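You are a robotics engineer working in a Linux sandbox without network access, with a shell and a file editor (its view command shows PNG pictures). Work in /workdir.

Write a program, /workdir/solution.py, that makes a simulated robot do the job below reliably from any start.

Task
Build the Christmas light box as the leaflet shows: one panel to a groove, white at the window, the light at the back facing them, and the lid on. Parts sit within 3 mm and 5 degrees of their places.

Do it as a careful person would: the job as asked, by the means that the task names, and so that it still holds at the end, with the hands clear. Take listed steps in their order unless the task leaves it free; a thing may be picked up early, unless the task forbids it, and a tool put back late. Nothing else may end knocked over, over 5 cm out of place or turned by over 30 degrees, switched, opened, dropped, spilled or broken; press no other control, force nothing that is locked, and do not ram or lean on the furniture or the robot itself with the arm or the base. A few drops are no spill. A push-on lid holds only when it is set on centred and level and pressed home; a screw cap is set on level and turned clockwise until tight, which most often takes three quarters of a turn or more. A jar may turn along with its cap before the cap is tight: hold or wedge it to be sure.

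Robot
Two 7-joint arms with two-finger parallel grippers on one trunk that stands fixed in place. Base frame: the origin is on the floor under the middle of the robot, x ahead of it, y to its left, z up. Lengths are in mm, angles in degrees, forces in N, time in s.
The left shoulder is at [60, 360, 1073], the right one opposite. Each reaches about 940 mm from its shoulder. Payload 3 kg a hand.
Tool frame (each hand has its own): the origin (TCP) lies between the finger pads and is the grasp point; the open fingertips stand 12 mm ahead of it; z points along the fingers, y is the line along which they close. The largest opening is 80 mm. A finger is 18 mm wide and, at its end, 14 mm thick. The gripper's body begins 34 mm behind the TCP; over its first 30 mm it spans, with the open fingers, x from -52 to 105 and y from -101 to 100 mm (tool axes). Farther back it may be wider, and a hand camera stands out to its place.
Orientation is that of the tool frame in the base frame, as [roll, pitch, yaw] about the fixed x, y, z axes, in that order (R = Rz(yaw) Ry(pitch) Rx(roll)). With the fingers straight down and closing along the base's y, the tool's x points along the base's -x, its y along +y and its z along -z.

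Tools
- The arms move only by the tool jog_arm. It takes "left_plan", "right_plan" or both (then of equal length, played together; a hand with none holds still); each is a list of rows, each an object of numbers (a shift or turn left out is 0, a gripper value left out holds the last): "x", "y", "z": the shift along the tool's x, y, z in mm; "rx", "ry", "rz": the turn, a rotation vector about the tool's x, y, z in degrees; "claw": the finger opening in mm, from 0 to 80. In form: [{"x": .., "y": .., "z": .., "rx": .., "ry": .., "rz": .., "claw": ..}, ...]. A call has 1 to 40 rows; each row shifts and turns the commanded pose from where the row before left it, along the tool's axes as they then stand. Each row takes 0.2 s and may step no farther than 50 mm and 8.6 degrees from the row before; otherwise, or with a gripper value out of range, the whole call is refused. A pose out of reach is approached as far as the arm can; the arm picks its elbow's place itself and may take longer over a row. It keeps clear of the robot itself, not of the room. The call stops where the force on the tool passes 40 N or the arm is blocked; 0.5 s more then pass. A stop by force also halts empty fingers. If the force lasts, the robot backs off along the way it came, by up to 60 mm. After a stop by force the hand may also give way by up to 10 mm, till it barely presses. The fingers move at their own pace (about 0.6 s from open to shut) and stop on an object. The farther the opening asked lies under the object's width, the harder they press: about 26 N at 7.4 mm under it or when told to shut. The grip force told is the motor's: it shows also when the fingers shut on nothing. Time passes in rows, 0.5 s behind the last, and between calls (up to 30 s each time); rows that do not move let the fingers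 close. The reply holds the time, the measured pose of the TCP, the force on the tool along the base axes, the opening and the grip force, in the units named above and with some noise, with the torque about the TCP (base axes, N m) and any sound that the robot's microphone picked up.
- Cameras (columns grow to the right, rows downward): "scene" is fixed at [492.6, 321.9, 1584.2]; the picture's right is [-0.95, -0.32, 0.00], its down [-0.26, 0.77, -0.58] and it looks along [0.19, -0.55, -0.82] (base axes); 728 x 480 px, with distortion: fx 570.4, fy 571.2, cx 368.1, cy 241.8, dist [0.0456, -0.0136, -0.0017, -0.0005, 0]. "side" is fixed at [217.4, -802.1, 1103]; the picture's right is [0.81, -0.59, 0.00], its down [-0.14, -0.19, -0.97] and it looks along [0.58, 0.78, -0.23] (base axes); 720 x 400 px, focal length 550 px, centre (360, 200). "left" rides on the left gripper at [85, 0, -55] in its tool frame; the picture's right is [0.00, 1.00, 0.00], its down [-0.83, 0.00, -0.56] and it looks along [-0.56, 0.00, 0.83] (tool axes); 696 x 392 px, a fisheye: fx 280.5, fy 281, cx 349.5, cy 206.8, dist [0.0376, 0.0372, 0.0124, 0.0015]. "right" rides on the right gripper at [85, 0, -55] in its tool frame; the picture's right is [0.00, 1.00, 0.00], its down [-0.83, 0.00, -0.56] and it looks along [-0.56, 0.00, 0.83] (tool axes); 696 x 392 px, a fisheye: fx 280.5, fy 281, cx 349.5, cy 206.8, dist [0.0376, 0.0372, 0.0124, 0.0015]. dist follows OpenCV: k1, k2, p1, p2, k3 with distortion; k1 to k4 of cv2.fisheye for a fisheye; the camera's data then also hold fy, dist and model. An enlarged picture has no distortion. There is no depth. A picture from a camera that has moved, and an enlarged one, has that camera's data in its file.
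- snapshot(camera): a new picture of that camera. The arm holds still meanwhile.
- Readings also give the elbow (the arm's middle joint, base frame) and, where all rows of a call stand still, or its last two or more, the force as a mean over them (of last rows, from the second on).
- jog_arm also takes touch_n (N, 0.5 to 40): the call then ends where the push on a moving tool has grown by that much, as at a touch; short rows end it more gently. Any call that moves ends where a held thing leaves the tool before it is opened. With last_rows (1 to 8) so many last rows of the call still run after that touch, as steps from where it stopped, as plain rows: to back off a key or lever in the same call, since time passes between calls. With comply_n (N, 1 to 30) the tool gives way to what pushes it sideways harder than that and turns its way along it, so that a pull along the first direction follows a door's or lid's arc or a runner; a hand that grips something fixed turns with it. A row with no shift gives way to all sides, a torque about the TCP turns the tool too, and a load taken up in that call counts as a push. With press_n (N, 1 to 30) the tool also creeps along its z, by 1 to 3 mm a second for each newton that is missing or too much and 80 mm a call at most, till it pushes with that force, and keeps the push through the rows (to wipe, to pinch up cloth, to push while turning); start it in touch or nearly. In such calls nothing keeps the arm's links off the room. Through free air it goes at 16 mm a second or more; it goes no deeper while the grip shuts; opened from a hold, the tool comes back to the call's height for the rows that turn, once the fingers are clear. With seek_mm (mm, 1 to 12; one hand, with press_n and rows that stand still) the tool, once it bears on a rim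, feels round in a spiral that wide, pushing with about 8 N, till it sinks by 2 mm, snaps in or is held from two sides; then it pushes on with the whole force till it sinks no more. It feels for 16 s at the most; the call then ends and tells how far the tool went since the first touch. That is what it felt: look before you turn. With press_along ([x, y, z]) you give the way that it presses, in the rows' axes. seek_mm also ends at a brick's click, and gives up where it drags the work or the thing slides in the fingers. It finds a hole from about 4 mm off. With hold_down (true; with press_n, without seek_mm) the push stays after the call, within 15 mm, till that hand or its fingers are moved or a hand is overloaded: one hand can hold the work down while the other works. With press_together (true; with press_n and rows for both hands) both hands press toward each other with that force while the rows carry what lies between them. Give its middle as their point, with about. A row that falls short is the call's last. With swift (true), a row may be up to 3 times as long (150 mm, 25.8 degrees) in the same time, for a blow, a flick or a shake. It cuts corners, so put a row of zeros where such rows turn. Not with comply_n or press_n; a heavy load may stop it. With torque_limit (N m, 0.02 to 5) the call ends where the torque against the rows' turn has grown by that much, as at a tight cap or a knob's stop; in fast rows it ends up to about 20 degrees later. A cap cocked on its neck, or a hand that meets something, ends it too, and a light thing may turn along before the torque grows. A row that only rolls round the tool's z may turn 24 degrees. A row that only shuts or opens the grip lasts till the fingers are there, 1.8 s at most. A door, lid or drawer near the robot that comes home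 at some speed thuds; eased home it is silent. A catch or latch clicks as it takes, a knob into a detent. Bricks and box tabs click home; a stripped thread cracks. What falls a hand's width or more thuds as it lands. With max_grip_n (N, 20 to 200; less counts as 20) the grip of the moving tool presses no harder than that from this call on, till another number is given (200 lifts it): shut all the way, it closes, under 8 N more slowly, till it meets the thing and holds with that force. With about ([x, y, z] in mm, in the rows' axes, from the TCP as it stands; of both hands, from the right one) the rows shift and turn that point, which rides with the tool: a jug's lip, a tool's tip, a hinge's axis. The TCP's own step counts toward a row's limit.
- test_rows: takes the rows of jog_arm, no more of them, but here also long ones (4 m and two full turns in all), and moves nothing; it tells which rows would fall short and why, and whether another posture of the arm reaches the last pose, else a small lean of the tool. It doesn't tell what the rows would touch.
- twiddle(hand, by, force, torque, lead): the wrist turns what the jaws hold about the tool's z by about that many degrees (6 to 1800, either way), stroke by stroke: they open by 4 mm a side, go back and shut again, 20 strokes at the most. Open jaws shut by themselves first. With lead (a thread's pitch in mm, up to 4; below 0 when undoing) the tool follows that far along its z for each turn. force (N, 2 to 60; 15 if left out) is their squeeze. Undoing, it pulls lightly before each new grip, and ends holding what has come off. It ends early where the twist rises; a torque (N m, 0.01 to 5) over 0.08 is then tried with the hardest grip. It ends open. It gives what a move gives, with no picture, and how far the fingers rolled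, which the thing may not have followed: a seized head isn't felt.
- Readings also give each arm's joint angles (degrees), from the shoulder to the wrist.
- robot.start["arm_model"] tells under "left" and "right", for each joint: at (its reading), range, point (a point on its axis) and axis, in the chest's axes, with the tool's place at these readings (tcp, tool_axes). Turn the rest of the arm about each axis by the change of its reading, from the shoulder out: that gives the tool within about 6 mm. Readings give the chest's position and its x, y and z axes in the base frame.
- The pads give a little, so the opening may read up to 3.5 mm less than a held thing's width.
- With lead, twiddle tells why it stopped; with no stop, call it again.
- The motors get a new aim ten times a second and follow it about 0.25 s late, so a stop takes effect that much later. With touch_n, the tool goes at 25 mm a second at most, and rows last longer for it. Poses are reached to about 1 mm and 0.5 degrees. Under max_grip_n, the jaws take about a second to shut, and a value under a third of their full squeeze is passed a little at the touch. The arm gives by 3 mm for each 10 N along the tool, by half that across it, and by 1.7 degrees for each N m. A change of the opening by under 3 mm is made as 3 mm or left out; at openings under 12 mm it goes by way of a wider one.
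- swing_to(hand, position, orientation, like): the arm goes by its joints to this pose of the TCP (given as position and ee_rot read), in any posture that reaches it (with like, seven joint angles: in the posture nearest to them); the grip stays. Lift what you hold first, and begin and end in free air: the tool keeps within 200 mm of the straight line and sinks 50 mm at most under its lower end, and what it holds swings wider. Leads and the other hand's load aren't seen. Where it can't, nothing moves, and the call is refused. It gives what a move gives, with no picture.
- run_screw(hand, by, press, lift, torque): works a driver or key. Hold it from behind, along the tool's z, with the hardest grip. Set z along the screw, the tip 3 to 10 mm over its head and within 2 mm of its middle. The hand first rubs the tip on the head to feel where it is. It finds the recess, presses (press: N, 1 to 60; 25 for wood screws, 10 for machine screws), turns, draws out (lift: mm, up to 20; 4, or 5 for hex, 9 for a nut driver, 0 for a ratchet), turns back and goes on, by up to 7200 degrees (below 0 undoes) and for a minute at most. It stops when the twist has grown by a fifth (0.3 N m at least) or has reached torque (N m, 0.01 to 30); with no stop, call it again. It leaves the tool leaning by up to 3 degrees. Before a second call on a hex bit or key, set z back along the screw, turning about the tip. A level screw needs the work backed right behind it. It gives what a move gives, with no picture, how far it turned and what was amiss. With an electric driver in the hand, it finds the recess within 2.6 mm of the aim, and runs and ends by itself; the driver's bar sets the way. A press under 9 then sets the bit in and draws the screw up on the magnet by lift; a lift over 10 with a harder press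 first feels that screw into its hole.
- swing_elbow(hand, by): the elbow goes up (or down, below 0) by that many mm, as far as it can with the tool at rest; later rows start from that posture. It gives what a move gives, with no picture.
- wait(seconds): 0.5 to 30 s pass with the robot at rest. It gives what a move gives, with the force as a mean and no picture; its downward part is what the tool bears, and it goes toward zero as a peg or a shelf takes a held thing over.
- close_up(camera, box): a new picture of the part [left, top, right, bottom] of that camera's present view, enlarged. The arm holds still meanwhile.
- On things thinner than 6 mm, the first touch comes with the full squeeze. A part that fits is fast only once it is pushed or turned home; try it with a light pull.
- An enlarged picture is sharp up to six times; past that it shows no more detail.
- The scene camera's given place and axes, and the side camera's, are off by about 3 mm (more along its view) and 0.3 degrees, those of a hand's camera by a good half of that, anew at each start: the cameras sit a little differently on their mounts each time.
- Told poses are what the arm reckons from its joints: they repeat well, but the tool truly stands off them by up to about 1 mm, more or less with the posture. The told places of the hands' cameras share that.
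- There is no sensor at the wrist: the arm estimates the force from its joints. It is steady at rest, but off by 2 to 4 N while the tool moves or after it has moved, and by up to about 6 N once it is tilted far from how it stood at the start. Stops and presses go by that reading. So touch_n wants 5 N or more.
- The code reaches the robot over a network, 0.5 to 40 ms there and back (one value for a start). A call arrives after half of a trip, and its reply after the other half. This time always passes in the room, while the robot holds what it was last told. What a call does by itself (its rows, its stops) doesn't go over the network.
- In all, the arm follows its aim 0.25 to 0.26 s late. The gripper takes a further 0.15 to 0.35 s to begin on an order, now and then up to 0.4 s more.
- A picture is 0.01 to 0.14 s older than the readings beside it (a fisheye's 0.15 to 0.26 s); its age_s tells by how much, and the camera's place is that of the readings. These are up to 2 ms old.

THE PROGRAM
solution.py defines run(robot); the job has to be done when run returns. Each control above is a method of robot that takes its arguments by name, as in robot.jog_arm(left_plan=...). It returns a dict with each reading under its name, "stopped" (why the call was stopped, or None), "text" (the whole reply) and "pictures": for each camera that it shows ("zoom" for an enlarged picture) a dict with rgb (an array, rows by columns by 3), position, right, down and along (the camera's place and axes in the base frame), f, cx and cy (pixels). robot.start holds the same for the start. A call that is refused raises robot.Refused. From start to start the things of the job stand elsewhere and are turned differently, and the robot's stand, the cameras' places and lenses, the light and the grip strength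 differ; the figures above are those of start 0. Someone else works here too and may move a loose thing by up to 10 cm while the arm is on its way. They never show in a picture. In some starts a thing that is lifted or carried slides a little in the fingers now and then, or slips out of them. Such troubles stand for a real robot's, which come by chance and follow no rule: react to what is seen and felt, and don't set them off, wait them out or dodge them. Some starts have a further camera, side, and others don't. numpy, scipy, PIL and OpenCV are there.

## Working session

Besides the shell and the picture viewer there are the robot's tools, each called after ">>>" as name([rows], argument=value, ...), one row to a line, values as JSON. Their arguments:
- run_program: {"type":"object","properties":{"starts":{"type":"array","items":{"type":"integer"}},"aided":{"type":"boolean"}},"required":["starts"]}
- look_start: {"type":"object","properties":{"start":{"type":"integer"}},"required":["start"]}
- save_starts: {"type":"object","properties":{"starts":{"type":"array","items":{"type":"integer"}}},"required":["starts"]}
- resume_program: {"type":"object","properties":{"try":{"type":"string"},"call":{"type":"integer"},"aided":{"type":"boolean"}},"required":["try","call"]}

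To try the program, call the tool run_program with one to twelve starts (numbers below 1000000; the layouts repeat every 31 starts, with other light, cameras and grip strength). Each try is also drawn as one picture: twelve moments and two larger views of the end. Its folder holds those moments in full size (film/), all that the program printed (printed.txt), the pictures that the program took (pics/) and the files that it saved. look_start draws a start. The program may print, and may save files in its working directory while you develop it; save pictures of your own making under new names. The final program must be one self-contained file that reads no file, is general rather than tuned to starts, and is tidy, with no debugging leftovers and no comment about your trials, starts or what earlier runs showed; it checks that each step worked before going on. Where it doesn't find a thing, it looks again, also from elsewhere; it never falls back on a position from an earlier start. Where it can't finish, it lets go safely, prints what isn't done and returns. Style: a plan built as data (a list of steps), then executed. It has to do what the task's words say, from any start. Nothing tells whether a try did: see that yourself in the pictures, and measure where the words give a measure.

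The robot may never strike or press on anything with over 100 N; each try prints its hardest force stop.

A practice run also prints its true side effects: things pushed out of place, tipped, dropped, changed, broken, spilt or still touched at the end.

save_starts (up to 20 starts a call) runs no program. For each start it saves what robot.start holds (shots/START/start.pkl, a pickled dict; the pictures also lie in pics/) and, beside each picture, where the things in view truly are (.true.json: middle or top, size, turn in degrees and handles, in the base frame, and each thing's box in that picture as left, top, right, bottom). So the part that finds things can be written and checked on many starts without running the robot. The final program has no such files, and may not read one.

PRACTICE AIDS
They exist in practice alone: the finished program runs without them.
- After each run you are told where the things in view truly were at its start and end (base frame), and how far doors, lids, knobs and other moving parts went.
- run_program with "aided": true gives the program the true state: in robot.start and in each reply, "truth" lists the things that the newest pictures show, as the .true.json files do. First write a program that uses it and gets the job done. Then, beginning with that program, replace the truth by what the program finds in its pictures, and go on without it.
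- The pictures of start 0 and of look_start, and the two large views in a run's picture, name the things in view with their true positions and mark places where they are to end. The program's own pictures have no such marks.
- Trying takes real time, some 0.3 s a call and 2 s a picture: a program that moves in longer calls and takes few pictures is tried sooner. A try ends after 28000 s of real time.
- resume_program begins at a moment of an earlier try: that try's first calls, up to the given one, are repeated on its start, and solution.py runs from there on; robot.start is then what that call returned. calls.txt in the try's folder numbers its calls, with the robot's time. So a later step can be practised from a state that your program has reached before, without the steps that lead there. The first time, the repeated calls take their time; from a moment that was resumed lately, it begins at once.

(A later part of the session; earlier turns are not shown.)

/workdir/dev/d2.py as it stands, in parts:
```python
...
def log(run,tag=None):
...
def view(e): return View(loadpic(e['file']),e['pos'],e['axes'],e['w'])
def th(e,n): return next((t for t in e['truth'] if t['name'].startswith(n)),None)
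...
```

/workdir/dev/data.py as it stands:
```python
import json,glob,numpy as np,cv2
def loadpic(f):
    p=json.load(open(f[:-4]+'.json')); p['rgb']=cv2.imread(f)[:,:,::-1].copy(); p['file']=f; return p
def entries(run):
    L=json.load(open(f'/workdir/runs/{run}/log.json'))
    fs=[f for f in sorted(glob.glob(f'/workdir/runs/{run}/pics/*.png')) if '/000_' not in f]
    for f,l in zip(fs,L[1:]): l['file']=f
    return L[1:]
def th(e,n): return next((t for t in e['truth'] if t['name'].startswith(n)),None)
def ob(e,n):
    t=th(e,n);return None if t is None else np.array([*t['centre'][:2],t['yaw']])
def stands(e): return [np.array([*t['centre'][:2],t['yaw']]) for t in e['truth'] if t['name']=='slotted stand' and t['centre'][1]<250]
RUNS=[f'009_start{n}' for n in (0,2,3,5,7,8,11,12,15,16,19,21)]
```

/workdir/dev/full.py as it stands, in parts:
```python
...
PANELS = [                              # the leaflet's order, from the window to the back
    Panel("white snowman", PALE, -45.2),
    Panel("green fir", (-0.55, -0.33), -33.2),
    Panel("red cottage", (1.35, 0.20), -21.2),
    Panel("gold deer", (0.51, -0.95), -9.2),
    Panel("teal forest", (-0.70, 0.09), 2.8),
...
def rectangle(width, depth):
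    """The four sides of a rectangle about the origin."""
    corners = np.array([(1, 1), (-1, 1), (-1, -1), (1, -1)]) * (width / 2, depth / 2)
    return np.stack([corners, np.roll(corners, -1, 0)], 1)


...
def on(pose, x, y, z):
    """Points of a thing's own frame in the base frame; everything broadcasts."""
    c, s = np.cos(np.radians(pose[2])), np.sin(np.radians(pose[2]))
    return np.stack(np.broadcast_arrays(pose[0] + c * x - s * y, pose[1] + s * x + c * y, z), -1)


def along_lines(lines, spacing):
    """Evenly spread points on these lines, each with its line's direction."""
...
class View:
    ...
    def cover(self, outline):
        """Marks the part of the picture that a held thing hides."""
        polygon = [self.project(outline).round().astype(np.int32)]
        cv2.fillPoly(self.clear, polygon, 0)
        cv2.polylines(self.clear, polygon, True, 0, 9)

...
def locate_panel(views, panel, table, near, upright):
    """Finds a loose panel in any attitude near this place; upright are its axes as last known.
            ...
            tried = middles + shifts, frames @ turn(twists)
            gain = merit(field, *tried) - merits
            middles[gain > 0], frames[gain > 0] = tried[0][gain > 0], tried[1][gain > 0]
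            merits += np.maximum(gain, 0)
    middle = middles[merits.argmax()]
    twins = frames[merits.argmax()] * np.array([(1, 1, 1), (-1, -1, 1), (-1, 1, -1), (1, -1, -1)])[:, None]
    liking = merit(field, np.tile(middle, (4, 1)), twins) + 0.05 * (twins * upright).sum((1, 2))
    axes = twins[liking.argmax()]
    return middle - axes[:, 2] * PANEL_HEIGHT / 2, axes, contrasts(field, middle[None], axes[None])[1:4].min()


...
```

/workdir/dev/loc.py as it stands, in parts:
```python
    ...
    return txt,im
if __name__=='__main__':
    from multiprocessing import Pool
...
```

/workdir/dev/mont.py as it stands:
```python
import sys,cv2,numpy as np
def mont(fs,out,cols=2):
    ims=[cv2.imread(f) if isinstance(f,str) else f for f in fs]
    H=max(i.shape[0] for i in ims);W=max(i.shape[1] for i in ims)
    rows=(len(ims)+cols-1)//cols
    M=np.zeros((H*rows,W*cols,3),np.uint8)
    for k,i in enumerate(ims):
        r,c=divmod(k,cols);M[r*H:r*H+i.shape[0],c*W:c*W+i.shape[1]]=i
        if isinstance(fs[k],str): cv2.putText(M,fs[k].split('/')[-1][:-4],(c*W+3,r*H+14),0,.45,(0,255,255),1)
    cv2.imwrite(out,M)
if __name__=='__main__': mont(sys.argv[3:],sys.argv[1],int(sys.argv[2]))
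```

>>> run_program(starts=[93,96,97,98,102,103], aided=true)

```text
start 93: the program ran to its end; ended at 410 s after 266 calls; force stops 0; side effects: none; picture: runs/016_start93/film.png
truly, at the start (base frame, mm): light box case middle [819.0, -153.0, 789.0], turned -130.0 degrees; white snowman panel middle [617.0, 60.0, 793.0], turned -100.0 degrees; green fir panel middle [713.0, -338.0, 793.0], turned -86.0 degrees; red cottage panel middle [582.0, -347.0, 793.0], turned -86.0 degrees; gold deer panel middle [747.0, 38.0, 793.0], turned -100.0 degrees; teal forest panel middle [682.0, 49.0, 793.0], turned -100.0 degrees; purple mountain panel middle [648.0, -342.0, 793.0], turned -86.0 degrees; blue sky panel middle [812.0, 26.0, 793.0], turned -100.0 degrees; light panel middle [782.0, -333.0, 793.0], turned -86.0 degrees; red light box lid middle [631.0, -170.0, 757.0], turned -85.0 degrees; slotted stand middle [683.0, -340.0, 750.0], turned -86.0 degrees; low wall middle [707.0, 675.0, 774.0], turned -90.0 degrees
truly, at the end (base frame, mm): light box case middle [819.0, -153.0, 789.0], turned -130.0 degrees; white snowman panel middle [785.0, -124.0, 791.0], turned -130.0 degrees; green fir panel middle [796.0, -142.0, 851.0], turned -121.0 degrees; red cottage panel middle [723.0, -231.0, 812.0], turned -129.0 degrees; gold deer panel middle [706.0, 31.0, 793.0], turned -100.0 degrees; teal forest panel middle [642.0, 43.0, 793.0], turned -100.0 degrees; purple mountain panel middle [648.0, -342.0, 793.0], turned -86.0 degrees; blue sky panel middle [771.0, 20.0, 793.0], turned -100.0 degrees; light panel middle [782.0, -333.0, 793.0], turned -86.0 degrees; red light box lid middle [631.0, -170.0, 757.0], turned -85.0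 degrees; slotted stand middle [683.0, -340.0, 750.0], turned -86.0 degrees; low wall middle [707.0, 675.0, 774.0], turned -90.0 degrees
Setback while trying to put the white snowman panel in: injected slip.
Setback while trying to put the green fir panel in: injected slip.
Setback while trying to put the red cottage panel in: stopped in row 4 (right hand): the held thing left the tool; the commanded pose is now the measured one.
Setback while trying to put the red cottage panel in: injected slip.
Setback while trying to put the red cottage panel in: the fingers closed to 0.0 mm, not on the 2.0 mm expected.
Setback while trying to put the red cottage panel in: the fingers closed to 0.0 mm, not on the 2.0 mm expected.
Setback while trying to put the red cottage panel in: the fingers closed to 0.0 mm, not on the 2.0 mm expected.
Setback while trying to put the red cottage panel in: the fingers closed to 0.0 mm, not on the 2.0 mm expected.
Not done: put the red cottage panel in; put the gold deer panel in; put the teal forest panel in; put the purple mountain panel in; put the blue sky panel in; put the light panel in; put the lid on.

start 96: the program ran to its end; ended at 598 s after 426 calls; force stops 0; side effects: none; picture: runs/016_start96/film.png
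truly, at the start (base frame, mm): light box case middle [800.0, -165.0, 789.0], turned -90.0 degrees; white snowman panel middle [589.0, 16.0, 793.0], turned -96.0 degrees; green fir panel middle [753.0, -368.0, 793.0], turned -93.0 degrees; red cottage panel middle [621.0, -361.0, 793.0], turned -93.0 degrees; gold deer panel middle [720.0, 2.0, 793.0], turned -96.0 degrees; teal forest panel middle [654.0, 9.0, 793.0], turned -96.0 degrees; purple mountain panel middle [687.0, -365.0, 793.0], turned -93.0 degrees; blue sky panel middle [785.0, -5.0, 793.0], turned -96.0 degrees; light panel middle [822.0, -372.0, 793.0], turned -93.0 degrees; red light box lid middle [640.0, -177.0, 757.0], turned 18.0 degrees; low wall middle [707.0, 675.0, 774.0], turned -90.0 degrees; battery tea light middle [610.0, 300.0, 760.0], turned -90.0 degrees; low wall middle [753.0, 675.0, 774.0], turned -90.0 degrees; wall stand middle [730.0, 675.0, 749.0], turned -90.0 degrees; snowman figure middle [680.0, 305.0, 770.0], turned -90.0 degrees; snowy base middle [755.0, 470.0, 749.0], turned -90.0 degrees
truly, at the end (base frame, mm): light box case middle [797.0, -171.0, 789.0], turned -94.0 degrees; white snowman panel middle [753.0, -168.0, 791.0], turned -94.0 degrees; green fir panel middle [764.0, -169.0, 791.0], turned -94.0 degrees; red cottage panel middle [776.0, -170.0, 791.0], turned -94.0 degrees; gold deer panel middle [789.0, -171.0, 791.0], turned -94.0 degrees; teal forest panel middle [801.0, -172.0, 791.0], turned -94.0 degrees; purple mountain panel middle [813.0, -172.0, 791.0], turned -94.0 degrees; blue sky panel middle [824.0, -173.0, 791.0], turned -94.0 degrees; light panel middle [841.0, -174.0, 791.0], turned -94.0 degrees; red light box lid middle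 [796.0, -171.0, 844.0], turned 86.0 degrees; slotted stand middle [723.0, -367.0, 750.0], turned -93.0 degrees; low wall middle [707.0, 675.0, 774.0], turned -90.0 degrees; battery tea light middle [610.0, 300.0, 760.0], turned -90.0 degrees; low wall middle [753.0, 675.0, 774.0], turned -90.0 degrees; wall stand middle [730.0, 675.0, 749.0], turned -90.0 degrees; snowman figure middle [680.0, 305.0, 770.0], turned -90.0 degrees
Setback while trying to put the white snowman panel in: injected slip.
Setback while trying to put the green fir panel in: injected slip.
Setback while trying to put the red cottage panel in: injected slip.
Setback while trying to put the gold deer panel in: injected slip.
Setback while trying to put the purple mountain panel in: injected slip.
Setback while trying to put the blue sky panel in: injected slip.
Setback while trying to put the light panel in: injected slip.
Setback while trying to put the lid on: injected slip.
Setback while trying to put the lid on: the lid lies askew on the case.
The light box is built.

start 97: the program ran to its end; ended at 517 s after 387 calls; force stops 0; side effects: none; picture: runs/016_start97/film.png
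truly, at the start (base frame, mm): light box case middle [796.0, -161.0, 789.0], turned -94.0 degrees; white snowman panel middle [626.0, 2.0, 793.0], turned -71.0 degrees; green fir panel middle [802.0, -328.0, 793.0], turned -92.0 degrees; red cottage panel middle [670.0, -323.0, 793.0], turned -92.0 degrees; gold deer panel middle [750.0, 46.0, 793.0], turned -71.0 degrees; teal forest panel middle [688.0, 24.0, 793.0], turned -71.0 degrees; purple mountain panel middle [736.0, -325.0, 793.0], turned -92.0 degrees; blue sky panel middle [812.0, 67.0, 793.0], turned -71.0 degrees; light panel middle [870.0, -330.0, 793.0], turned -92.0 degrees; red light box lid middle [640.0, -165.0, 757.0], turned -90.0 degrees; low wall middle [707.0, 675.0, 774.0], turned -90.0 degrees; battery tea light middle [610.0, 300.0, 760.0], turned -90.0 degrees; low wall middle [753.0, 675.0, 774.0], turned -90.0 degrees; wall stand middle [730.0, 675.0, 749.0], turned -90.0 degrees
truly, at the end (base frame, mm): light box case middle [789.0, -164.0, 789.0], turned -94.0 degrees; white snowman panel middle [744.0, -160.0, 791.0], turned -94.0 degrees; green fir panel middle [756.0, -162.0, 791.0], turned -94.0 degrees; red cottage panel middle [768.0, -162.0, 791.0], turned -94.0 degrees; gold deer panel middle [780.0, -163.0, 791.0], turned -94.0 degrees; teal forest panel middle [792.0, -164.0, 791.0], turned -94.0 degrees; purple mountain panel middle [804.0, -165.0, 791.0], turned -94.0 degrees; blue sky panel middle [816.0, -166.0, 791.0], turned -94.0 degrees; light panel middle [833.0, -166.0, 791.0], turned -94.0 degrees; red light box lid middle [789.0, -164.0, 844.0], turned -94.0 degrees; low wall middle [707.0, 675.0, 774.0], turned -90.0 degrees; slotted stand middle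 [750.0, -328.0, 750.0], turned -92.0 degrees; battery tea light middle [610.0, 300.0, 760.0], turned -90.0 degrees; low wall middle [753.0, 675.0, 774.0], turned -90.0 degrees; wall stand middle [730.0, 675.0, 749.0], turned -90.0 degrees
Setback while trying to put the white snowman panel in: injected slip.
Setback while trying to put the green fir panel in: injected slip.
Setback while trying to put the teal forest panel in: injected slip.
Setback while trying to put the purple mountain panel in: injected slip.
Setback while trying to put the light panel in: injected slip.
Setback while trying to put the lid on: injected slip.
The light box is built.

start 98: the program ran to its end; ended at 359 s after 206 calls; force stops 0; side effects: none; picture: runs/016_start98/film.png
truly, at the start (base frame, mm): light box case middle [799.0, -141.0, 789.0], turned 85.0 degrees; white snowman panel middle [648.0, 50.0, 793.0], turned -87.0 degrees; green fir panel middle [711.0, -306.0, 793.0], turned -86.0 degrees; red cottage panel middle [579.0, -315.0, 793.0], turned -86.0 degrees; gold deer panel middle [780.0, 56.0, 793.0], turned -87.0 degrees; teal forest panel middle [714.0, 53.0, 793.0], turned -87.0 degrees; purple mountain panel middle [645.0, -310.0, 793.0], turned -86.0 degrees; blue sky panel middle [846.0, 59.0, 793.0], turned -87.0 degrees; light panel middle [779.0, -301.0, 793.0], turned -86.0 degrees; red light box lid middle [633.0, -123.0, 757.0], turned -90.0 degrees; slotted stand middle [680.0, -308.0, 750.0], turned -86.0 degrees; tiny present middle [610.0, 280.0, 754.0], turned -90.0 degrees; model lamp post middle [675.0, 280.0, 775.0], turned -90.0 degrees; gold tree middle [745.0, 280.0, 777.0], turned -90.0 degrees; slotted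 stand middle [750.0, 55.0, 750.0], turned -87.0 degrees; battery tea light middle [610.0, 350.0, 760.0], turned -90.0 degrees
truly, at the end (base frame, mm): light box case middle [763.0, -140.0, 789.0], turned 100.0 degrees; white snowman panel middle [766.0, -139.0, 799.0], turned 55.0 degrees; green fir panel middle [711.0, -306.0, 793.0], turned -86.0 degrees; red cottage panel middle [579.0, -315.0, 793.0], turned -86.0 degrees; gold deer panel middle [686.0, 40.0, 793.0], turned -87.0 degrees; teal forest panel middle [621.0, 37.0, 793.0], turned -87.0 degrees; purple mountain panel middle [645.0, -310.0, 793.0], turned -86.0 degrees; blue sky panel middle [751.0, 43.0, 793.0], turned -87.0 degrees; light panel middle [779.0, -301.0, 793.0], turned -86.0 degrees; red light box lid middle [595.0, -110.0, 757.0], turned -91.0 degrees; slotted stand middle [680.0, -308.0, 750.0], turned -86.0 degrees; battery tea light middle [610.0, 350.0, 760.0], turned -90.0 degrees
Setback while trying to put the white snowman panel in: injected slip.
Setback while trying to put the white snowman panel in: the fingers closed to 0.0 mm, not on the 2.0 mm expected.
Setback while trying to put the white snowman panel in: the fingers closed to 0.0 mm, not on the 2.0 mm expected.
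Setback while trying to put the white snowman panel in: the fingers closed to 0.0 mm, not on the 2.0 mm expected.
Setback while trying to put the white snowman panel in: the fingers closed to 0.0 mm, not on the 2.0 mm expected.
Setback while trying to put the white snowman panel in: the fingers closed to 0.0 mm, not on the 2.0 mm expected.
Not done: put the white snowman panel in; put the green fir panel in; put the red cottage panel in; put the gold deer panel in; put the teal forest panel in; put the purple mountain panel in; put the blue sky panel in; put the light panel in; put the lid on.

start 102: the program ran to its end; ended at 482 s after 350 calls; force stops 0; side effects: none; picture: runs/016_start102/film.png
truly, at the start (base frame, mm): light box case middle [795.0, -169.0, 789.0], turned -89.0 degrees; white snowman panel middle [575.0, 3.0, 793.0], turned -93.0 degrees; green fir panel middle [722.0, -371.0, 793.0], turned -103.0 degrees; red cottage panel middle [593.0, -340.0, 793.0], turned -103.0 degrees; gold deer panel middle [707.0, -4.0, 793.0], turned -93.0 degrees; teal forest panel middle [641.0, 0.0, 793.0], turned -93.0 degrees; purple mountain panel middle [658.0, -356.0, 793.0], turned -103.0 degrees; blue sky panel middle [772.0, -7.0, 793.0], turned -93.0 degrees; light panel middle [788.0, -387.0, 793.0], turned -103.0 degrees; red light box lid middle [634.0, -173.0, 757.0], turned -93.0 degrees; slotted stand middle [676.0, -2.0, 750.0], turned -93.0 degrees; model lamp post middle [675.0, 230.0, 775.0], turned -90.0 degrees; gold tree middle [745.0, 230.0, 777.0], turned -90.0 degrees; tiny present middle [610.0, 230.0, 754.0], turned -90.0 degrees; red roof middle [840.0, 215.0, 774.0], turned -90.0 degrees; snowman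 figure middle [680.0, 305.0, 770.0], turned -90.0 degrees
truly, at the end (base frame, mm): light box case middle [794.0, -172.0, 789.0], turned -89.0 degrees; white snowman panel middle [749.0, -173.0, 791.0], turned -89.0 degrees; green fir panel middle [761.0, -174.0, 791.0], turned -89.0 degrees; red cottage panel middle [773.0, -172.0, 791.0], turned -89.0 degrees; gold deer panel middle [786.0, -172.0, 791.0], turned -89.0 degrees; teal forest panel middle [797.0, -173.0, 791.0], turned -89.0 degrees; purple mountain panel middle [809.0, -172.0, 791.0], turned -89.0 degrees; blue sky panel middle [816.0, -166.0, 857.0], turned -90.0 degrees; light panel middle [788.0, -387.0, 793.0], turned -103.0 degrees; red light box lid middle [634.0, -173.0, 757.0], turned -93.0 degrees; slotted stand middle [692.0, -364.0, 750.0], turned -103.0 degrees; low wall middle [707.0, 675.0, 774.0], turned -90.0 degrees
Setback while trying to put the green fir panel in: injected slip.
Setback while trying to put the red cottage panel in: stopped in row 4 (right hand): the held thing left the tool; the commanded pose is now the measured one.
Setback while trying to put the red cottage panel in: injected slip.
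Setback while trying to put the teal forest panel in: stopped in row 5 (right hand): the held thing left the tool; the commanded pose is now the measured one.
Setback while trying to put the teal forest panel in: injected slip.
Setback while trying to put the blue sky panel in: injected slip.
Setback while trying to put the blue sky panel in: the case is not to be seen.
Setback while trying to put the blue sky panel in: the case is not to be seen.
Setback while trying to put the blue sky panel in: the case is not to be seen.
Setback while trying to put the blue sky panel in: the case is not to be seen.
Setback while trying to put the blue sky panel in: the case is not to be seen.
Not done: put the blue sky panel in; put the light panel in; put the lid on.

start 103: the program ran to its end; ended at 339 s after 230 calls; force stops 0; side effects: none; picture: runs/016_start103/film.png
truly, at the start (base frame, mm): light box case middle [795.0, -157.0, 789.0], turned -84.0 degrees; white snowman panel middle [581.0, 23.0, 793.0], turned -90.0 degrees; green fir panel middle [709.0, -371.0, 793.0], turned -94.0 degrees; red cottage panel middle [577.0, -360.0, 793.0], turned -94.0 degrees; gold deer panel middle [713.0, 23.0, 793.0], turned -90.0 degrees; teal forest panel middle [647.0, 23.0, 793.0], turned -90.0 degrees; purple mountain panel middle [643.0, -365.0, 793.0], turned -94.0 degrees; blue sky panel middle [779.0, 24.0, 793.0], turned -90.0 degrees; light panel middle [777.0, -376.0, 793.0], turned -94.0 degrees; red light box lid middle [638.0, -179.0, 757.0], turned -97.0 degrees; tiny present middle [610.0, 230.0, 754.0], turned -90.0 degrees; slotted stand middle [683.0, 23.0, 750.0], turned -90.0 degrees; model lamp post middle [675.0, 230.0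, 775.0], turned -90.0 degrees; battery tea light middle [610.0, 300.0, 760.0], turned -90.0 degrees; gold tree middle [745.0, 230.0, 777.0], turned -90.0 degrees; snowman figure middle [680.0, 305.0, 770.0], turned -90.0 degrees
truly, at the end (base frame, mm): light box case middle [788.0, -154.0, 789.0], turned -89.0 degrees; white snowman panel middle [744.0, -154.0, 791.0], turned -89.0 degrees; green fir panel middle [748.0, -163.0, 857.0], turned -91.0 degrees; red cottage panel middle [577.0, -360.0, 793.0], turned -94.0 degrees; gold deer panel middle [698.0, 26.0, 793.0], turned -90.0 degrees; teal forest panel middle [632.0, 26.0, 793.0], turned -90.0 degrees; purple mountain panel middle [643.0, -365.0, 793.0], turned -94.0 degrees; blue sky panel middle [763.0, 26.0, 793.0], turned -90.0 degrees; light panel middle [777.0, -376.0, 793.0], turned -94.0 degrees; red light box lid middle [638.0, -179.0, 757.0], turned -97.0 degrees; slotted stand middle [679.0, -368.0, 750.0], turned -94.0 degrees; low wall middle [707.0, 675.0, 774.0], turned -90.0 degrees
Setback while trying to put the green fir panel in: injected slip.
Setback while trying to put the green fir panel in: the fingers closed to 0.0 mm, not on the 2.0 mm expected.
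Setback while trying to put the green fir panel in: the fingers closed to 0.0 mm, not on the 2.0 mm expected.
Setback while trying to put the green fir panel in: the fingers closed to 0.0 mm, not on the 2.0 mm expected.
Setback while trying to put the green fir panel in: the fingers closed to 0.0 mm, not on the 2.0 mm expected.
Setback while trying to put the green fir panel in: the fingers closed to 0.0 mm, not on the 2.0 mm expected.
Not done: put the green fir panel in; put the red cottage panel in; put the gold deer panel in; put the teal forest panel in; put the purple mountain panel in; put the blue sky panel in; put the light panel in; put the lid on.
```

```bash
cd /workdir/runs; for r in 016_*; do echo == $r; grep -E "INJECT|LOCATE|retrieval|SETBACK|STOP|heldlid|filling" $r/notes.txt | cut -c1-190 | awk '!(/filling/ && $4>0.5)' | head -36; done
```

```text
== 016_start102
 48    65 INJECT green fir 10 10 [ 764.5 -172.3  941.5]
 48    65 SETBACK injected slip
 73   100   LOCATE green [ 765.7 -170.3  829.3] [-1.5  0.5  0. ] 0.04 err [-0.4 -2.7  7.7] true [762.0, -171.0, 791.0] tilt 0
 73   100   retrieval None
 81   114 STOP stopped in row 4 (right hand): the held thing left the tool; the commanded pose is now the measured one [596.5, -339.9, 908.3] [2.1, 1.5, 1.3] 0.00
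 81   114 SETBACK stopped in row 4 (right hand): the held thing left the tool; the commanded pose is now the measured one
106   149   LOCATE red c [ 591.6 -342.4  834.9] [ 3.5 -0.   0. ] 0.43 err [ 1.7 -1.5  4.1] true [593.0, -341.0, 793.0] tilt 4
106   149   retrieval (10, 28.0)
108   155   filling 0.04 true [ 167.4 -183.8    2. ] tilt 4
116   169 INJECT red cottage 11 11 [ 776.1 -172.5  940.6]
116   169 SETBACK injected slip
141   204   LOCATE red c [ 872.7 -391.7  849. ] [ 7.7  3.  -0.2] 0.16 err [ 217.3 -118.6   14.9] true [774.0, -170.0, 791.0] tilt 0
141   204   retrieval (10, 28.0)
143   213 STOP stopped in row 9 (right hand): the force on the tool changed by as much as was asked; the commanded pose now l [874.4, -391.8, 843.6] [-0.3, -0.9, -0.8] 28.10
177   251 STOP stopped in row 5 (right hand): the held thing left the tool; the commanded pose is now the measured one [643.6, 1.4, 933.2] [0.8, 0.3, -0.7] 0.00
177   251 SETBACK stopped in row 5 (right hand): the held thing left the tool; the commanded pose is now the measured one
202   287   LOCATE teal  [645.5  -3.4 832.4] [-2.8 -0.  -0. ] 0.25 err [ 3.3 -0.8  6.5] true [643.0, 0.0, 793.0] tilt 0
202   287   retrieval (0, 28.0)
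204   293   filling 0.00 true [-173.6 -150.8    2. ] tilt 0
212   307 INJECT teal forest 11 11 [ 799.7 -172.9  940.7]
212   307 SETBACK injected slip
237   341   LOCATE teal  [ 802.9 -169.6  827.9] [-33.8   1.9   0.6] 0.02 err [-0.2 15.7 12.1] true [797.0, -171.0, 791.0] tilt 0
237   341   retrieval None
271   383 INJECT blue sky 7 9 [ 816.3 -150.4  949.7]
271   383 SETBACK injected slip
286   401 SETBACK the case is not to be seen
301   420 SETBACK the case is not to be seen
316   438 SETBACK the case is not to be seen
331   456 SETBACK the case is not to be seen
346   474 SETBACK the case is not to be seen
== 016_start103
 66    86 INJECT green fir 8 10 [ 749.7 -186.4  949.8]
 66    86 SETBACK injected slip
 91   120   LOCATE green [ 746.8 -131.6  889.5] [ 1.7 42.3 -0.6] 0.12 err [-1.3  0.2  0.8] true [748.0, -163.0, 857.0] tilt 41
 91   120   retrieval (10, 28.0)
 93   125   filling 0.01 true [ 8.3 -7.  66. ] tilt 41
 98   133 SETBACK the fingers closed to 0.0 mm, not on the 2.0 mm expected
123   170   LOCATE green [ 747.1 -131.8  889.4] [ 2.1 41.8 -0.8] 0.13 err [-1.7 -0.3  1. ] true [748.0, -163.0, 857.0] tilt 41
123   170   retrieval (10, 28.0)
125   175   filling 0.04 true [ 8.3 -7.  66. ] tilt 41
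130   182 SETBACK the fingers closed to 0.0 mm, not on the 2.0 mm expected
155   219   LOCATE green [ 746.9 -131.6  889.7] [ 1.8 42.1 -0.7] 0.12 err [-1.3  0.1  0.6] true [748.0, -163.0, 857.0] tilt 41
155   219   retrieval (10, 28.0)
157   224   filling 0.02 true [ 8.3 -7.  66. ] tilt 41
162   232 SETBACK the fingers closed to 0.0 mm, not on the 2.0 mm expected
187   268   LOCATE green [ 746.8 -132.   890.6] [ 2.7 40.9 -1. ] 0.10 err [-1.4 -0.3  0.3] true [748.0, -163.0, 857.0] tilt 41
187   268   retrieval (10, 28.0)
189   274   filling 0.03 true [ 8.3 -7.  66. ] tilt 41
194   281 SETBACK the fingers closed to 0.0 mm, not on the 2.0 mm expected
219   318   LOCATE green [ 746.7 -131.8  890.5] [ 2.3 41.7 -0.9] 0.13 err [-0.9  0.2  0.2] true [748.0, -163.0, 857.0] tilt 41
219   318   retrieval (10, 28.0)
221   322   filling 0.01 true [ 8.3 -7.  66. ] tilt 41
226   330 SETBACK the fingers closed to 0.0 mm, not on the 2.0 mm expected
== 016_start93
 31    48 INJECT white snowman 12 12 [ 783.4 -129.   945. ]
 31    48 SETBACK injected slip
 56    81   LOCATE white [ 806.7 -359.6  896.7] [-16.5  -0.8  -0.1] 0.02 err [234.    9.6 -64.8] true [785.0, -124.0, 791.0] tilt 0
 56    81   retrieval None
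 66   100 INJECT green fir 8 10 [ 783.  -160.8  950.2]
 66   100 SETBACK injected slip
 91   134   LOCATE green [ 815.  -120.1  888.4] [-4.2 39.2  1.5] 0.20 err [ 1.5 -1.2 -1.3] true [796.0, -142.0, 851.0] tilt 39
 91   134   retrieval None
 99   148 STOP stopped in row 4 (right hand): the held thing left the tool; the commanded pose is now the measured one [585.6, -347.9, 914.7] [1.2, 0.6, -2.2] 0.00
 99   148 SETBACK stopped in row 4 (right hand): the held thing left the tool; the commanded pose is now the measured one
124   183   LOCATE red c [ 582.9 -347.9  839.9] [ 2.1  0.1 -0. ] 0.50 err [ 2.  -1.5 -0.8] true [583.0, -346.0, 793.0] tilt 1
124   183   retrieval (10, 28.0)
126   189   filling 0.03 true [299.5 -35.5   2. ] tilt 1
134   203 INJECT red cottage 9 13 [ 742.4 -198.9  949.5]
134   203 SETBACK injected slip
159   236   LOCATE red c [ 702.4 -270.2  829.6] [ -7.3 -73.7  -5.5] 0.38 err [-4.8 -1.1 -1.4] true [723.0, -231.0, 812.0] tilt 75
159   236   retrieval None
161   241   filling 0.03 true [121.5  -2.2  21. ] tilt 75
166   249 SETBACK the fingers closed to 0.0 mm, not on the 2.0 mm expected
191   286   LOCATE red c [ 702.7 -270.   825.9] [ -9.2 -75.9  -7.2] 0.37 err [-3.2 -1.5  0. ] true [723.0, -231.0, 812.0] tilt 75
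191   286   retrieval None
193   292   filling 0.03 true [121.5  -2.2  21. ] tilt 75
198   299 SETBACK the fingers closed to 0.0 mm, not on the 2.0 mm expected
223   336   LOCATE red c [ 703.5 -271.   826.1] [ -9.5 -74.5  -7.3] 0.33 err [-2.2 -2.2 -0.6] true [723.0, -231.0, 812.0] tilt 75
223   336   retrieval None
225   342   filling 0.03 true [121.5  -2.2  21. ] tilt 75
230   350 SETBACK the fingers closed to 0.0 mm, not on the 2.0 mm expected
255   386   LOCATE red c [ 702.8 -269.9  828. ] [ -6.8 -73.1  -5.1] 0.39 err [-2.9 -1.5 -0.6] true [723.0, -231.0, 812.0] tilt 75
255   386   retrieval None
257   392   filling 0.03 true [121.5  -2.2  21. ] tilt 75
262   400 SETBACK the fingers closed to 0.0 mm, not on the 2.0 mm expected
== 016_start96
 31    47 INJECT white snowman 11 11 [ 755.1 -168.   946.1]
 31    47 SETBACK injected slip
 56    81   LOCATE white [ 842.1 -255.   972.1] [-40.1 -83.  -39.8] 0.03 err [-181.8 -125.1   34. ] true [753.0, -165.0, 791.0] tilt 0
 56    81   retrieval None
 66   100 INJECT green fir 10 10 [ 766.4 -168.2  944.4]
 66   100 SETBACK injected slip
 91   135   LOCATE green [ 768.  -178.3  920.7] [-0.6 -6.9 -0. ] 0.45 err [ 2.1 -2.3 -4.4] true [766.0, -170.0, 871.0] tilt 8
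 91   135   retrieval (10, 28.0)
121   172 INJECT red cottage 11 11 [ 781.2 -171.1  945.3]
121   172 SETBACK injected slip
146   206   LOCATE red c [ 784.1 -168.2  838.8] [-37.6  -0.6  -0.2] 0.04 err [ 1.2 25.   4.9] true [779.0, -166.0, 791.0] tilt 0
146   206   retrieval None
156   224 INJECT gold deer 8 9 [ 790.7 -172.4  949.2]
156   224 SETBACK injected slip
181   259   LOCATE gold  [ 791.5 -184.7  916.7] [  0.1 -10.8   0. ] 0.58 err [ 2.4 -2.9 -3. ] true [790.0, -173.0, 869.0] tilt 12
181   259   retrieval (10, 28.0)
235   319 INJECT purple mountain 11 11 [ 816.  -172.8  945.9]
235   319 SETBACK injected slip
260   354   LOCATE purpl [ 820.3 -174.2  837.7] [-97.6  -0.5  -0.5] 0.04 err [ 4.1 47.2 45.5] true [814.0, -169.0, 791.0] tilt 0
260   354   retrieval None
270   371 INJECT blue sky 6 9 [ 817.7 -126.   950.3]
270   371 SETBACK injected slip
295   406   LOCATE blue  [ 818.5 -130.3  932.4] [ 1.1 -0.1  0. ] 0.55 err [ 3.  -2.8 -2.3] true [817.0, -127.0, 884.0] tilt 1
295   406   retrieval (10, 28.0)
325   443 INJECT light 10 10 [ 844.4 -176.4  944.2]
325   443 SETBACK injected slip
350   477   LOCATE light [ 829.3 -332.   996.1] [-49.4 -78.4 -47.7] 0.05 err [-204.5  -54.3 -104.9] true [843.0, -173.0, 791.0] tilt 0
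350   477   retrieval None
363   497   heldlid moved [ 0.2 -2.2 -0.1] dz -0.0 [-0.1  0.2] 0.97 err [ 3.4 -3.9 -0.4] z 878.3 (881.0, 0)
365   501 INJECT lid 10 12 [ 784.2 -171.3  889.8]
365   501 SETBACK injected slip
382   526   heldlid moved [0.8 3.1 0.2] dz -0.9 [-3.4  5.4] 0.95 err [ 4.7 -0.1 -0.1] z 849.1 (852.0, 8)
385   530 SETBACK the lid lies askew on the case
390   541 STOP stopped in row 8 (right hand): the force on the tool changed by as much as was asked; the commanded pose now l [645.6, -179.8, 768.8] [-0.6, 0.3, 1.0] 20.50
414   579   heldlid moved [ 0.1 -2.3 -0.2] dz 0.8 [ 0.3 -0.1] 0.98 err [ 3.8 -3.8 -0.5] z 877.3 (879.0, 0)
416   582   heldlid moved [-0.1 -0.5  0.1] dz -0.2 [-0.  0.] 0.93 err [ 3.5 -0.1 -0.1] z 864.3 (866.0, 0)
== 016_start97
 40    62 INJECT white snowman 11 11 [ 751.7 -158.7  944.7]
 40    62 SETBACK injected slip
 65    97   LOCATE white [ 751.5 -150.5  842.3] [-1.3  0.2  0. ] 0.02 err [-6.3  1.3 -5.3] true [751.0, -157.0, 791.0] tilt 0
 65    97   retrieval (10, 28.0)
 75   116 INJECT green fir 9 9 [ 762.5 -160.7  943.9]
 75   116 SETBACK injected slip
100   151   LOCATE green [ 762.2 -166.4  916.9] [ 0.8 -6.7  0. ] 0.47 err [-1.1 -1.2 -1.1] true [762.0, -162.0, 870.0] tilt 7
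100   151   retrieval (10, 28.0)
178   236 INJECT teal forest 10 11 [ 796.3 -163.7  950.1]
178   236 SETBACK injected slip
203   271   LOCATE teal  [ 798.8 -155.8  839.2] [-23.4   0.4   0.1] 0.00 err [-7.  17.   0.8] true [796.0, -163.0, 791.0] tilt 0
203   271   retrieval None
213   289 INJECT purple mountain 9 9 [ 807.3 -164.5  943.2]
213   289 SETBACK injected slip
238   324   LOCATE purpl [ 806.8 -175.   917.5] [-0.1 -9.9 -0. ] 0.60 err [-1.5 -0.1 -3. ] true [807.0, -168.0, 869.0] tilt 10
238   324   retrieval (10, 28.0)
292   385 INJECT light 8 8 [ 836.2 -166.7  943.6]
292   385 SETBACK injected slip
317   420   LOCATE light [ 835.1 -171.7  920.7] [-1.8 -6.4 -0.1] 0.23 err [-3.7  2.3 -2.6] true [836.0, -170.0, 872.0] tilt 7
317   420   retrieval (10, 36.0)
350   459   heldlid moved [1.9 1.4 0.2] dz 0.6 [0.4 0.2] 1.00 err [ 1.1  1.8 -0. ] z 877.6 (880.0, 0)
352   463 INJECT lid 7 8 [ 788.7 -163.6  890.2]
352   463 SETBACK injected slip
369   488   heldlid moved [ 0.3 -0.3 -0.4] dz -8.7 [0.1 0. ] 0.95 err [ 1.5  0.5 -0.1] z 841.3 (844.0, 0)
376   497   heldlid moved [0.3 0.5 0.2] dz -8.8 [ 0.1 -0.1] 0.99 err [ 1.4  1.3 -0.1] z 841.2 (844.0, 0)
== 016_start98
 42    65 INJECT white snowman 18 26 [734.4 -81.8 950.3]
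 42    65 SETBACK injected slip
 67   100   LOCATE white [ 802.1 -166.3  803.7] [ 82.3  45.  -45.7] 0.22 err [ 3.8 -3.6  0.8] true [766.0, -139.0, 799.0] tilt 89
 67   100   retrieval None
 69   108   filling 0.10 true [ 0.5 42.1  8. ] tilt 89
 74   119 SETBACK the fingers closed to 0.0 mm, not on the 2.0 mm expected
 99   157   LOCATE white [ 802.3 -167.9  801.7] [ 82.8  44.7 -45.9] 0.24 err [ 2.2 -2.8 -0.4] true [766.0, -139.0, 799.0] tilt 89
 99   157   retrieval None
101   166   filling 0.10 true [ 0.5 42.1  8. ] tilt 89
106   177 SETBACK the fingers closed to 0.0 mm, not on the 2.0 mm expected
131   214   LOCATE white [ 772.3 -104.4  853.6] [32.3 -1.   0.3] -0.00 err [ 14.5  -2.6 -17.2] true [766.0, -139.0, 799.0] tilt 89
131   214   retrieval None
133   223   filling 0.10 true [ 0.5 42.1  8. ] tilt 89
138   234 SETBACK the fingers closed to 0.0 mm, not on the 2.0 mm expected
163   272   LOCATE white [ 808.4 -163.3  806.1] [ 73.7  52.5 -46.8] 0.02 err [ 5.9  1.5 -3. ] true [766.0, -139.0, 799.0] tilt 89
163   272   retrieval None
165   280   filling 0.09 true [ 0.5 42.1  8. ] tilt 89
170   292 SETBACK the fingers closed to 0.0 mm, not on the 2.0 mm expected
195   329   LOCATE white [ 803.9 -168.   804. ] [ 81.2  44.9 -44.5] 0.23 err [ 3.1 -4.  -1.7] true [766.0, -139.0, 799.0] tilt 89
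195   329   retrieval None
197   338   filling 0.09 true [ 0.5 42.1  8. ] tilt 89
202   349 SETBACK the fingers closed to 0.0 mm, not on the 2.0 mm expected
```

```bash
cd /workdir/dev; cat > t24.py <<'E'
from d2 import *
import full,inspect,loc
src=inspect.getsource(full.locate_panel).replace('[1:4].min()','[:,0]');exec(src,full.__dict__)
def samples():
    for e,looks in loc.samples('015_*'):
        yield dict(e,near=e['at'],upright=e['q']),(looks[:4]+looks[5:] if len(looks)==6 else looks)
    for r in sorted(glob.glob('/workdir/runs/01[6-9]_*')):
        L=log(r.split('/')[-1]);seen=set()
        for e in L:
            if e['tag']=='locate':
                key=(e['name'],tuple(th(e,e['name']+' panel')['centre']))
                if key in seen: continue
                seen.add(key)
                yield e,[l for l in L if l['tag']=='look' and l['call']<=e['call']][-5:]
def job(a):
    e,looks=a;pn=next(p for p in PANELS if p.name==e['name']);t=th(e,pn.name+' panel')
    V=[view(l) for l in looks];[v.cover(on(e['lid'],*along_lines(rectangle(141,120),20)[0].T,z)) for v in V for z in(740,754) if pn.name[0]=='r']
    top,q,c=full.locate_panel(V,pn,e['table'],np.array(e['near']),np.array(e['upright']));m=top+46*q[:,2]
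    return np.linalg.norm(m-t['centre']),'%s %s z %d tilt %2d dist %3.0f err %3.0f'%(e['run'][-3:],pn.name[:5],t['centre'][2],t['tilt'],np.linalg.norm((m-e['near'])[:2]),np.linalg.norm(m-t['centre']))+' '+' '.join('%5.2f'%x for x in c)+' mean %.2f topz %.0f'%(c.mean(),top[2])
if __name__=='__main__':
    from multiprocessing import Pool
    with Pool(2) as p: R=p.map(job,list(samples()))
    for _,t in sorted(R): print(t)
E
OMP_NUM_THREADS=1 python t24.py; grep -A3 -B1 "^ 91" ../runs/016_start93/notes.txt | cut -c1-170; ls ../runs/016_start93/pics | sed -n 28,60p | tr '\n' ' '
```

```text
103 green z 857 tilt 41 dist  25 err   2  0.17  0.12  0.56  0.54  0.56 mean 0.39 topz 890
t62 green z 868 tilt 14 dist   1 err   2  0.21  0.58  0.44  0.38  0.53 mean 0.43 topz 911
t97 green z 870 tilt  7 dist   1 err   2  0.34  0.47  0.57  0.48  0.60 mean 0.49 topz 917
t72 purpl z 853 tilt 33 dist   4 err   2  0.65  0.70  0.68  0.51  0.68 mean 0.64 topz 894
t93 green z 851 tilt 39 dist  23 err   2  0.32  0.20  0.69  0.56  0.70 mean 0.49 topz 888
t72 teal  z 798 tilt 13 dist  14 err   2  0.48  0.37  0.52  0.45  0.46 mean 0.45 topz 845
t93 red c z 793 tilt  1 dist   1 err   3  0.12  0.50  0.51  0.62  0.53 mean 0.46 topz 840
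t71 gold  z 781 tilt 90 dist  84 err   3  0.76  0.83  0.90  0.58  0.92 mean 0.80 topz 781
t66 purpl z 870 tilt  7 dist   1 err   3  0.44  0.55  0.64  0.59  0.67 mean 0.58 topz 918
t97 purpl z 869 tilt 10 dist   2 err   3  0.49  0.66  0.66  0.60  0.63 mean 0.61 topz 918
t72 green z 791 tilt  0 dist   1 err   4  0.20  0.10  0.41  0.03  0.39 mean 0.23 topz 840
t67 teal  z 761 tilt 90 dist  46 err   4  0.86  0.60  0.85  0.71  0.88 mean 0.78 topz 761
t67 green z 786 tilt 52 dist  34 err   4  0.53  0.55  0.13  0.66  0.13 mean 0.40 topz 817
102 red c z 793 tilt  4 dist   4 err   5  0.37  0.43  0.57  0.48  0.45 mean 0.46 topz 835
t71 blue  z 857 tilt 46 dist  25 err   5  0.48  0.70  0.63  0.35  0.71 mean 0.57 topz 886
t96 blue  z 884 tilt  1 dist   4 err   5  0.47  0.55  0.61  0.62  0.69 mean 0.59 topz 932
t96 gold  z 869 tilt 12 dist   4 err   5  0.47  0.67  0.69  0.58  0.66 mean 0.61 topz 917
t97 light z 872 tilt  7 dist   2 err   5  0.37  0.34  0.23  0.41  0.69 mean 0.41 topz 921
t93 red c z 812 tilt 75 dist  37 err   5  0.59  0.66  0.70  0.38  0.71 mean 0.61 topz 830
t98 white z 799 tilt 89 dist  66 err   5  0.41  0.22  0.54  0.57  0.65 mean 0.48 topz 804
t96 green z 871 tilt  8 dist   4 err   5  0.42  0.45  0.57  0.51  0.57 mean 0.50 topz 921
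t66 red c z 806 tilt  0 dist   1 err   6  0.40  0.30  0.69  0.72  0.59 mean 0.54 topz 857
102 teal  z 793 tilt  0 dist   4 err   7  0.00  0.36  0.43  0.25  0.46 mean 0.30 topz 832
102 green z 791 tilt  0 dist   3 err   8  0.21  0.05  0.39  0.04  0.35 mean 0.21 topz 829
t97 white z 791 tilt  0 dist   9 err   8  0.30  0.02  0.44  0.15  0.44 mean 0.27 topz 842
t71 teal  z 791 tilt  0 dist  20 err  18  0.00  0.01  0.57  0.05  0.56 mean 0.24 topz 833
t97 teal  z 791 tilt  0 dist  19 err  18 -0.00  0.00  0.59  0.08  0.60 mean 0.26 topz 839
t66 teal  z 791 tilt  0 dist  18 err  20  0.00  0.00  0.54  0.07  0.55 mean 0.23 topz 839
102 teal  z 791 tilt  0 dist  23 err  20  0.00  0.02  0.52  0.05  0.52 mean 0.22 topz 828
t96 red c z 791 tilt  0 dist  26 err  26  0.00  0.05  0.82  0.04  0.83 mean 0.35 topz 839
t72 gold  z 791 tilt  0 dist  42 err  54 -0.00  0.08  0.69  0.04  0.74 mean 0.31 topz 837
t96 purpl z 791 tilt  0 dist  41 err  66  0.00  0.04  0.76  0.04  0.76 mean 0.32 topz 838
t67 light z 793 tilt  7 dist 178 err 206  0.40  0.43  0.06  0.22  0.69 mean 0.36 topz 898
t62 white z 791 tilt  0 dist 210 err 214 -0.00  0.10  0.66  0.03  0.61 mean 0.28 topz 842
t96 white z 791 tilt  0 dist 128 err 223  0.20  0.03  0.40  0.12  0.63 mean 0.28 topz 972
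t96 light z 791 tilt  0 dist 114 err 236  0.35  0.05  0.56  0.10  0.72 mean 0.36 topz 996
t93 white z 791 tilt  0 dist 229 err 243  0.25  0.07  0.38  0.02  0.61 mean 0.27 topz 897
t71 white z 791 tilt  0 dist 235 err 247  0.01  0.06  0.62  0.02  0.55 mean 0.25 topz 775
102 red c z 791 tilt  0 dist 244 err 248  0.71  0.60  0.67  0.16 -0.05 mean 0.42 topz 849
 66   100 SETBACK injected slip
 91   134   LOCATE green [ 815.  -120.1  888.4] [-4.2 39.2  1.5] 0.20 err [ 1.5 -1.2 -1.3] true [796.0, -142.0, 851.0] tilt 39
 91   134   retrieval None
 93   139   track case [ 820.1 -153.9 -130.6] moved [-0.5  1.2 -0.1] err [ 1.1 -0.9 -0.6] dz 2.2 0.83
 93   139   filling 0.62 true [ 6.4  8.5 60. ] tilt 39
 93   139 put the red cottage panel in
030_right.png 044_right.json 044_right.png 046_right.json 046_right.png 048_right.json 048_right.png 051_right.json 051_right.png 053_right.json 053_right.png 055_right.json 055_right.png 058_right.json 058_right.png 060_right.json 060_right.png 062_right.json 062_right.png 065_right.json 065_right.png 067_right.json 067_right.png 070_right.json 070_right.png 072_right.json 072_right.png 086_right.json 086_right.png 088_right.json 088_right.png 090_right.json 090_right.png 
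```

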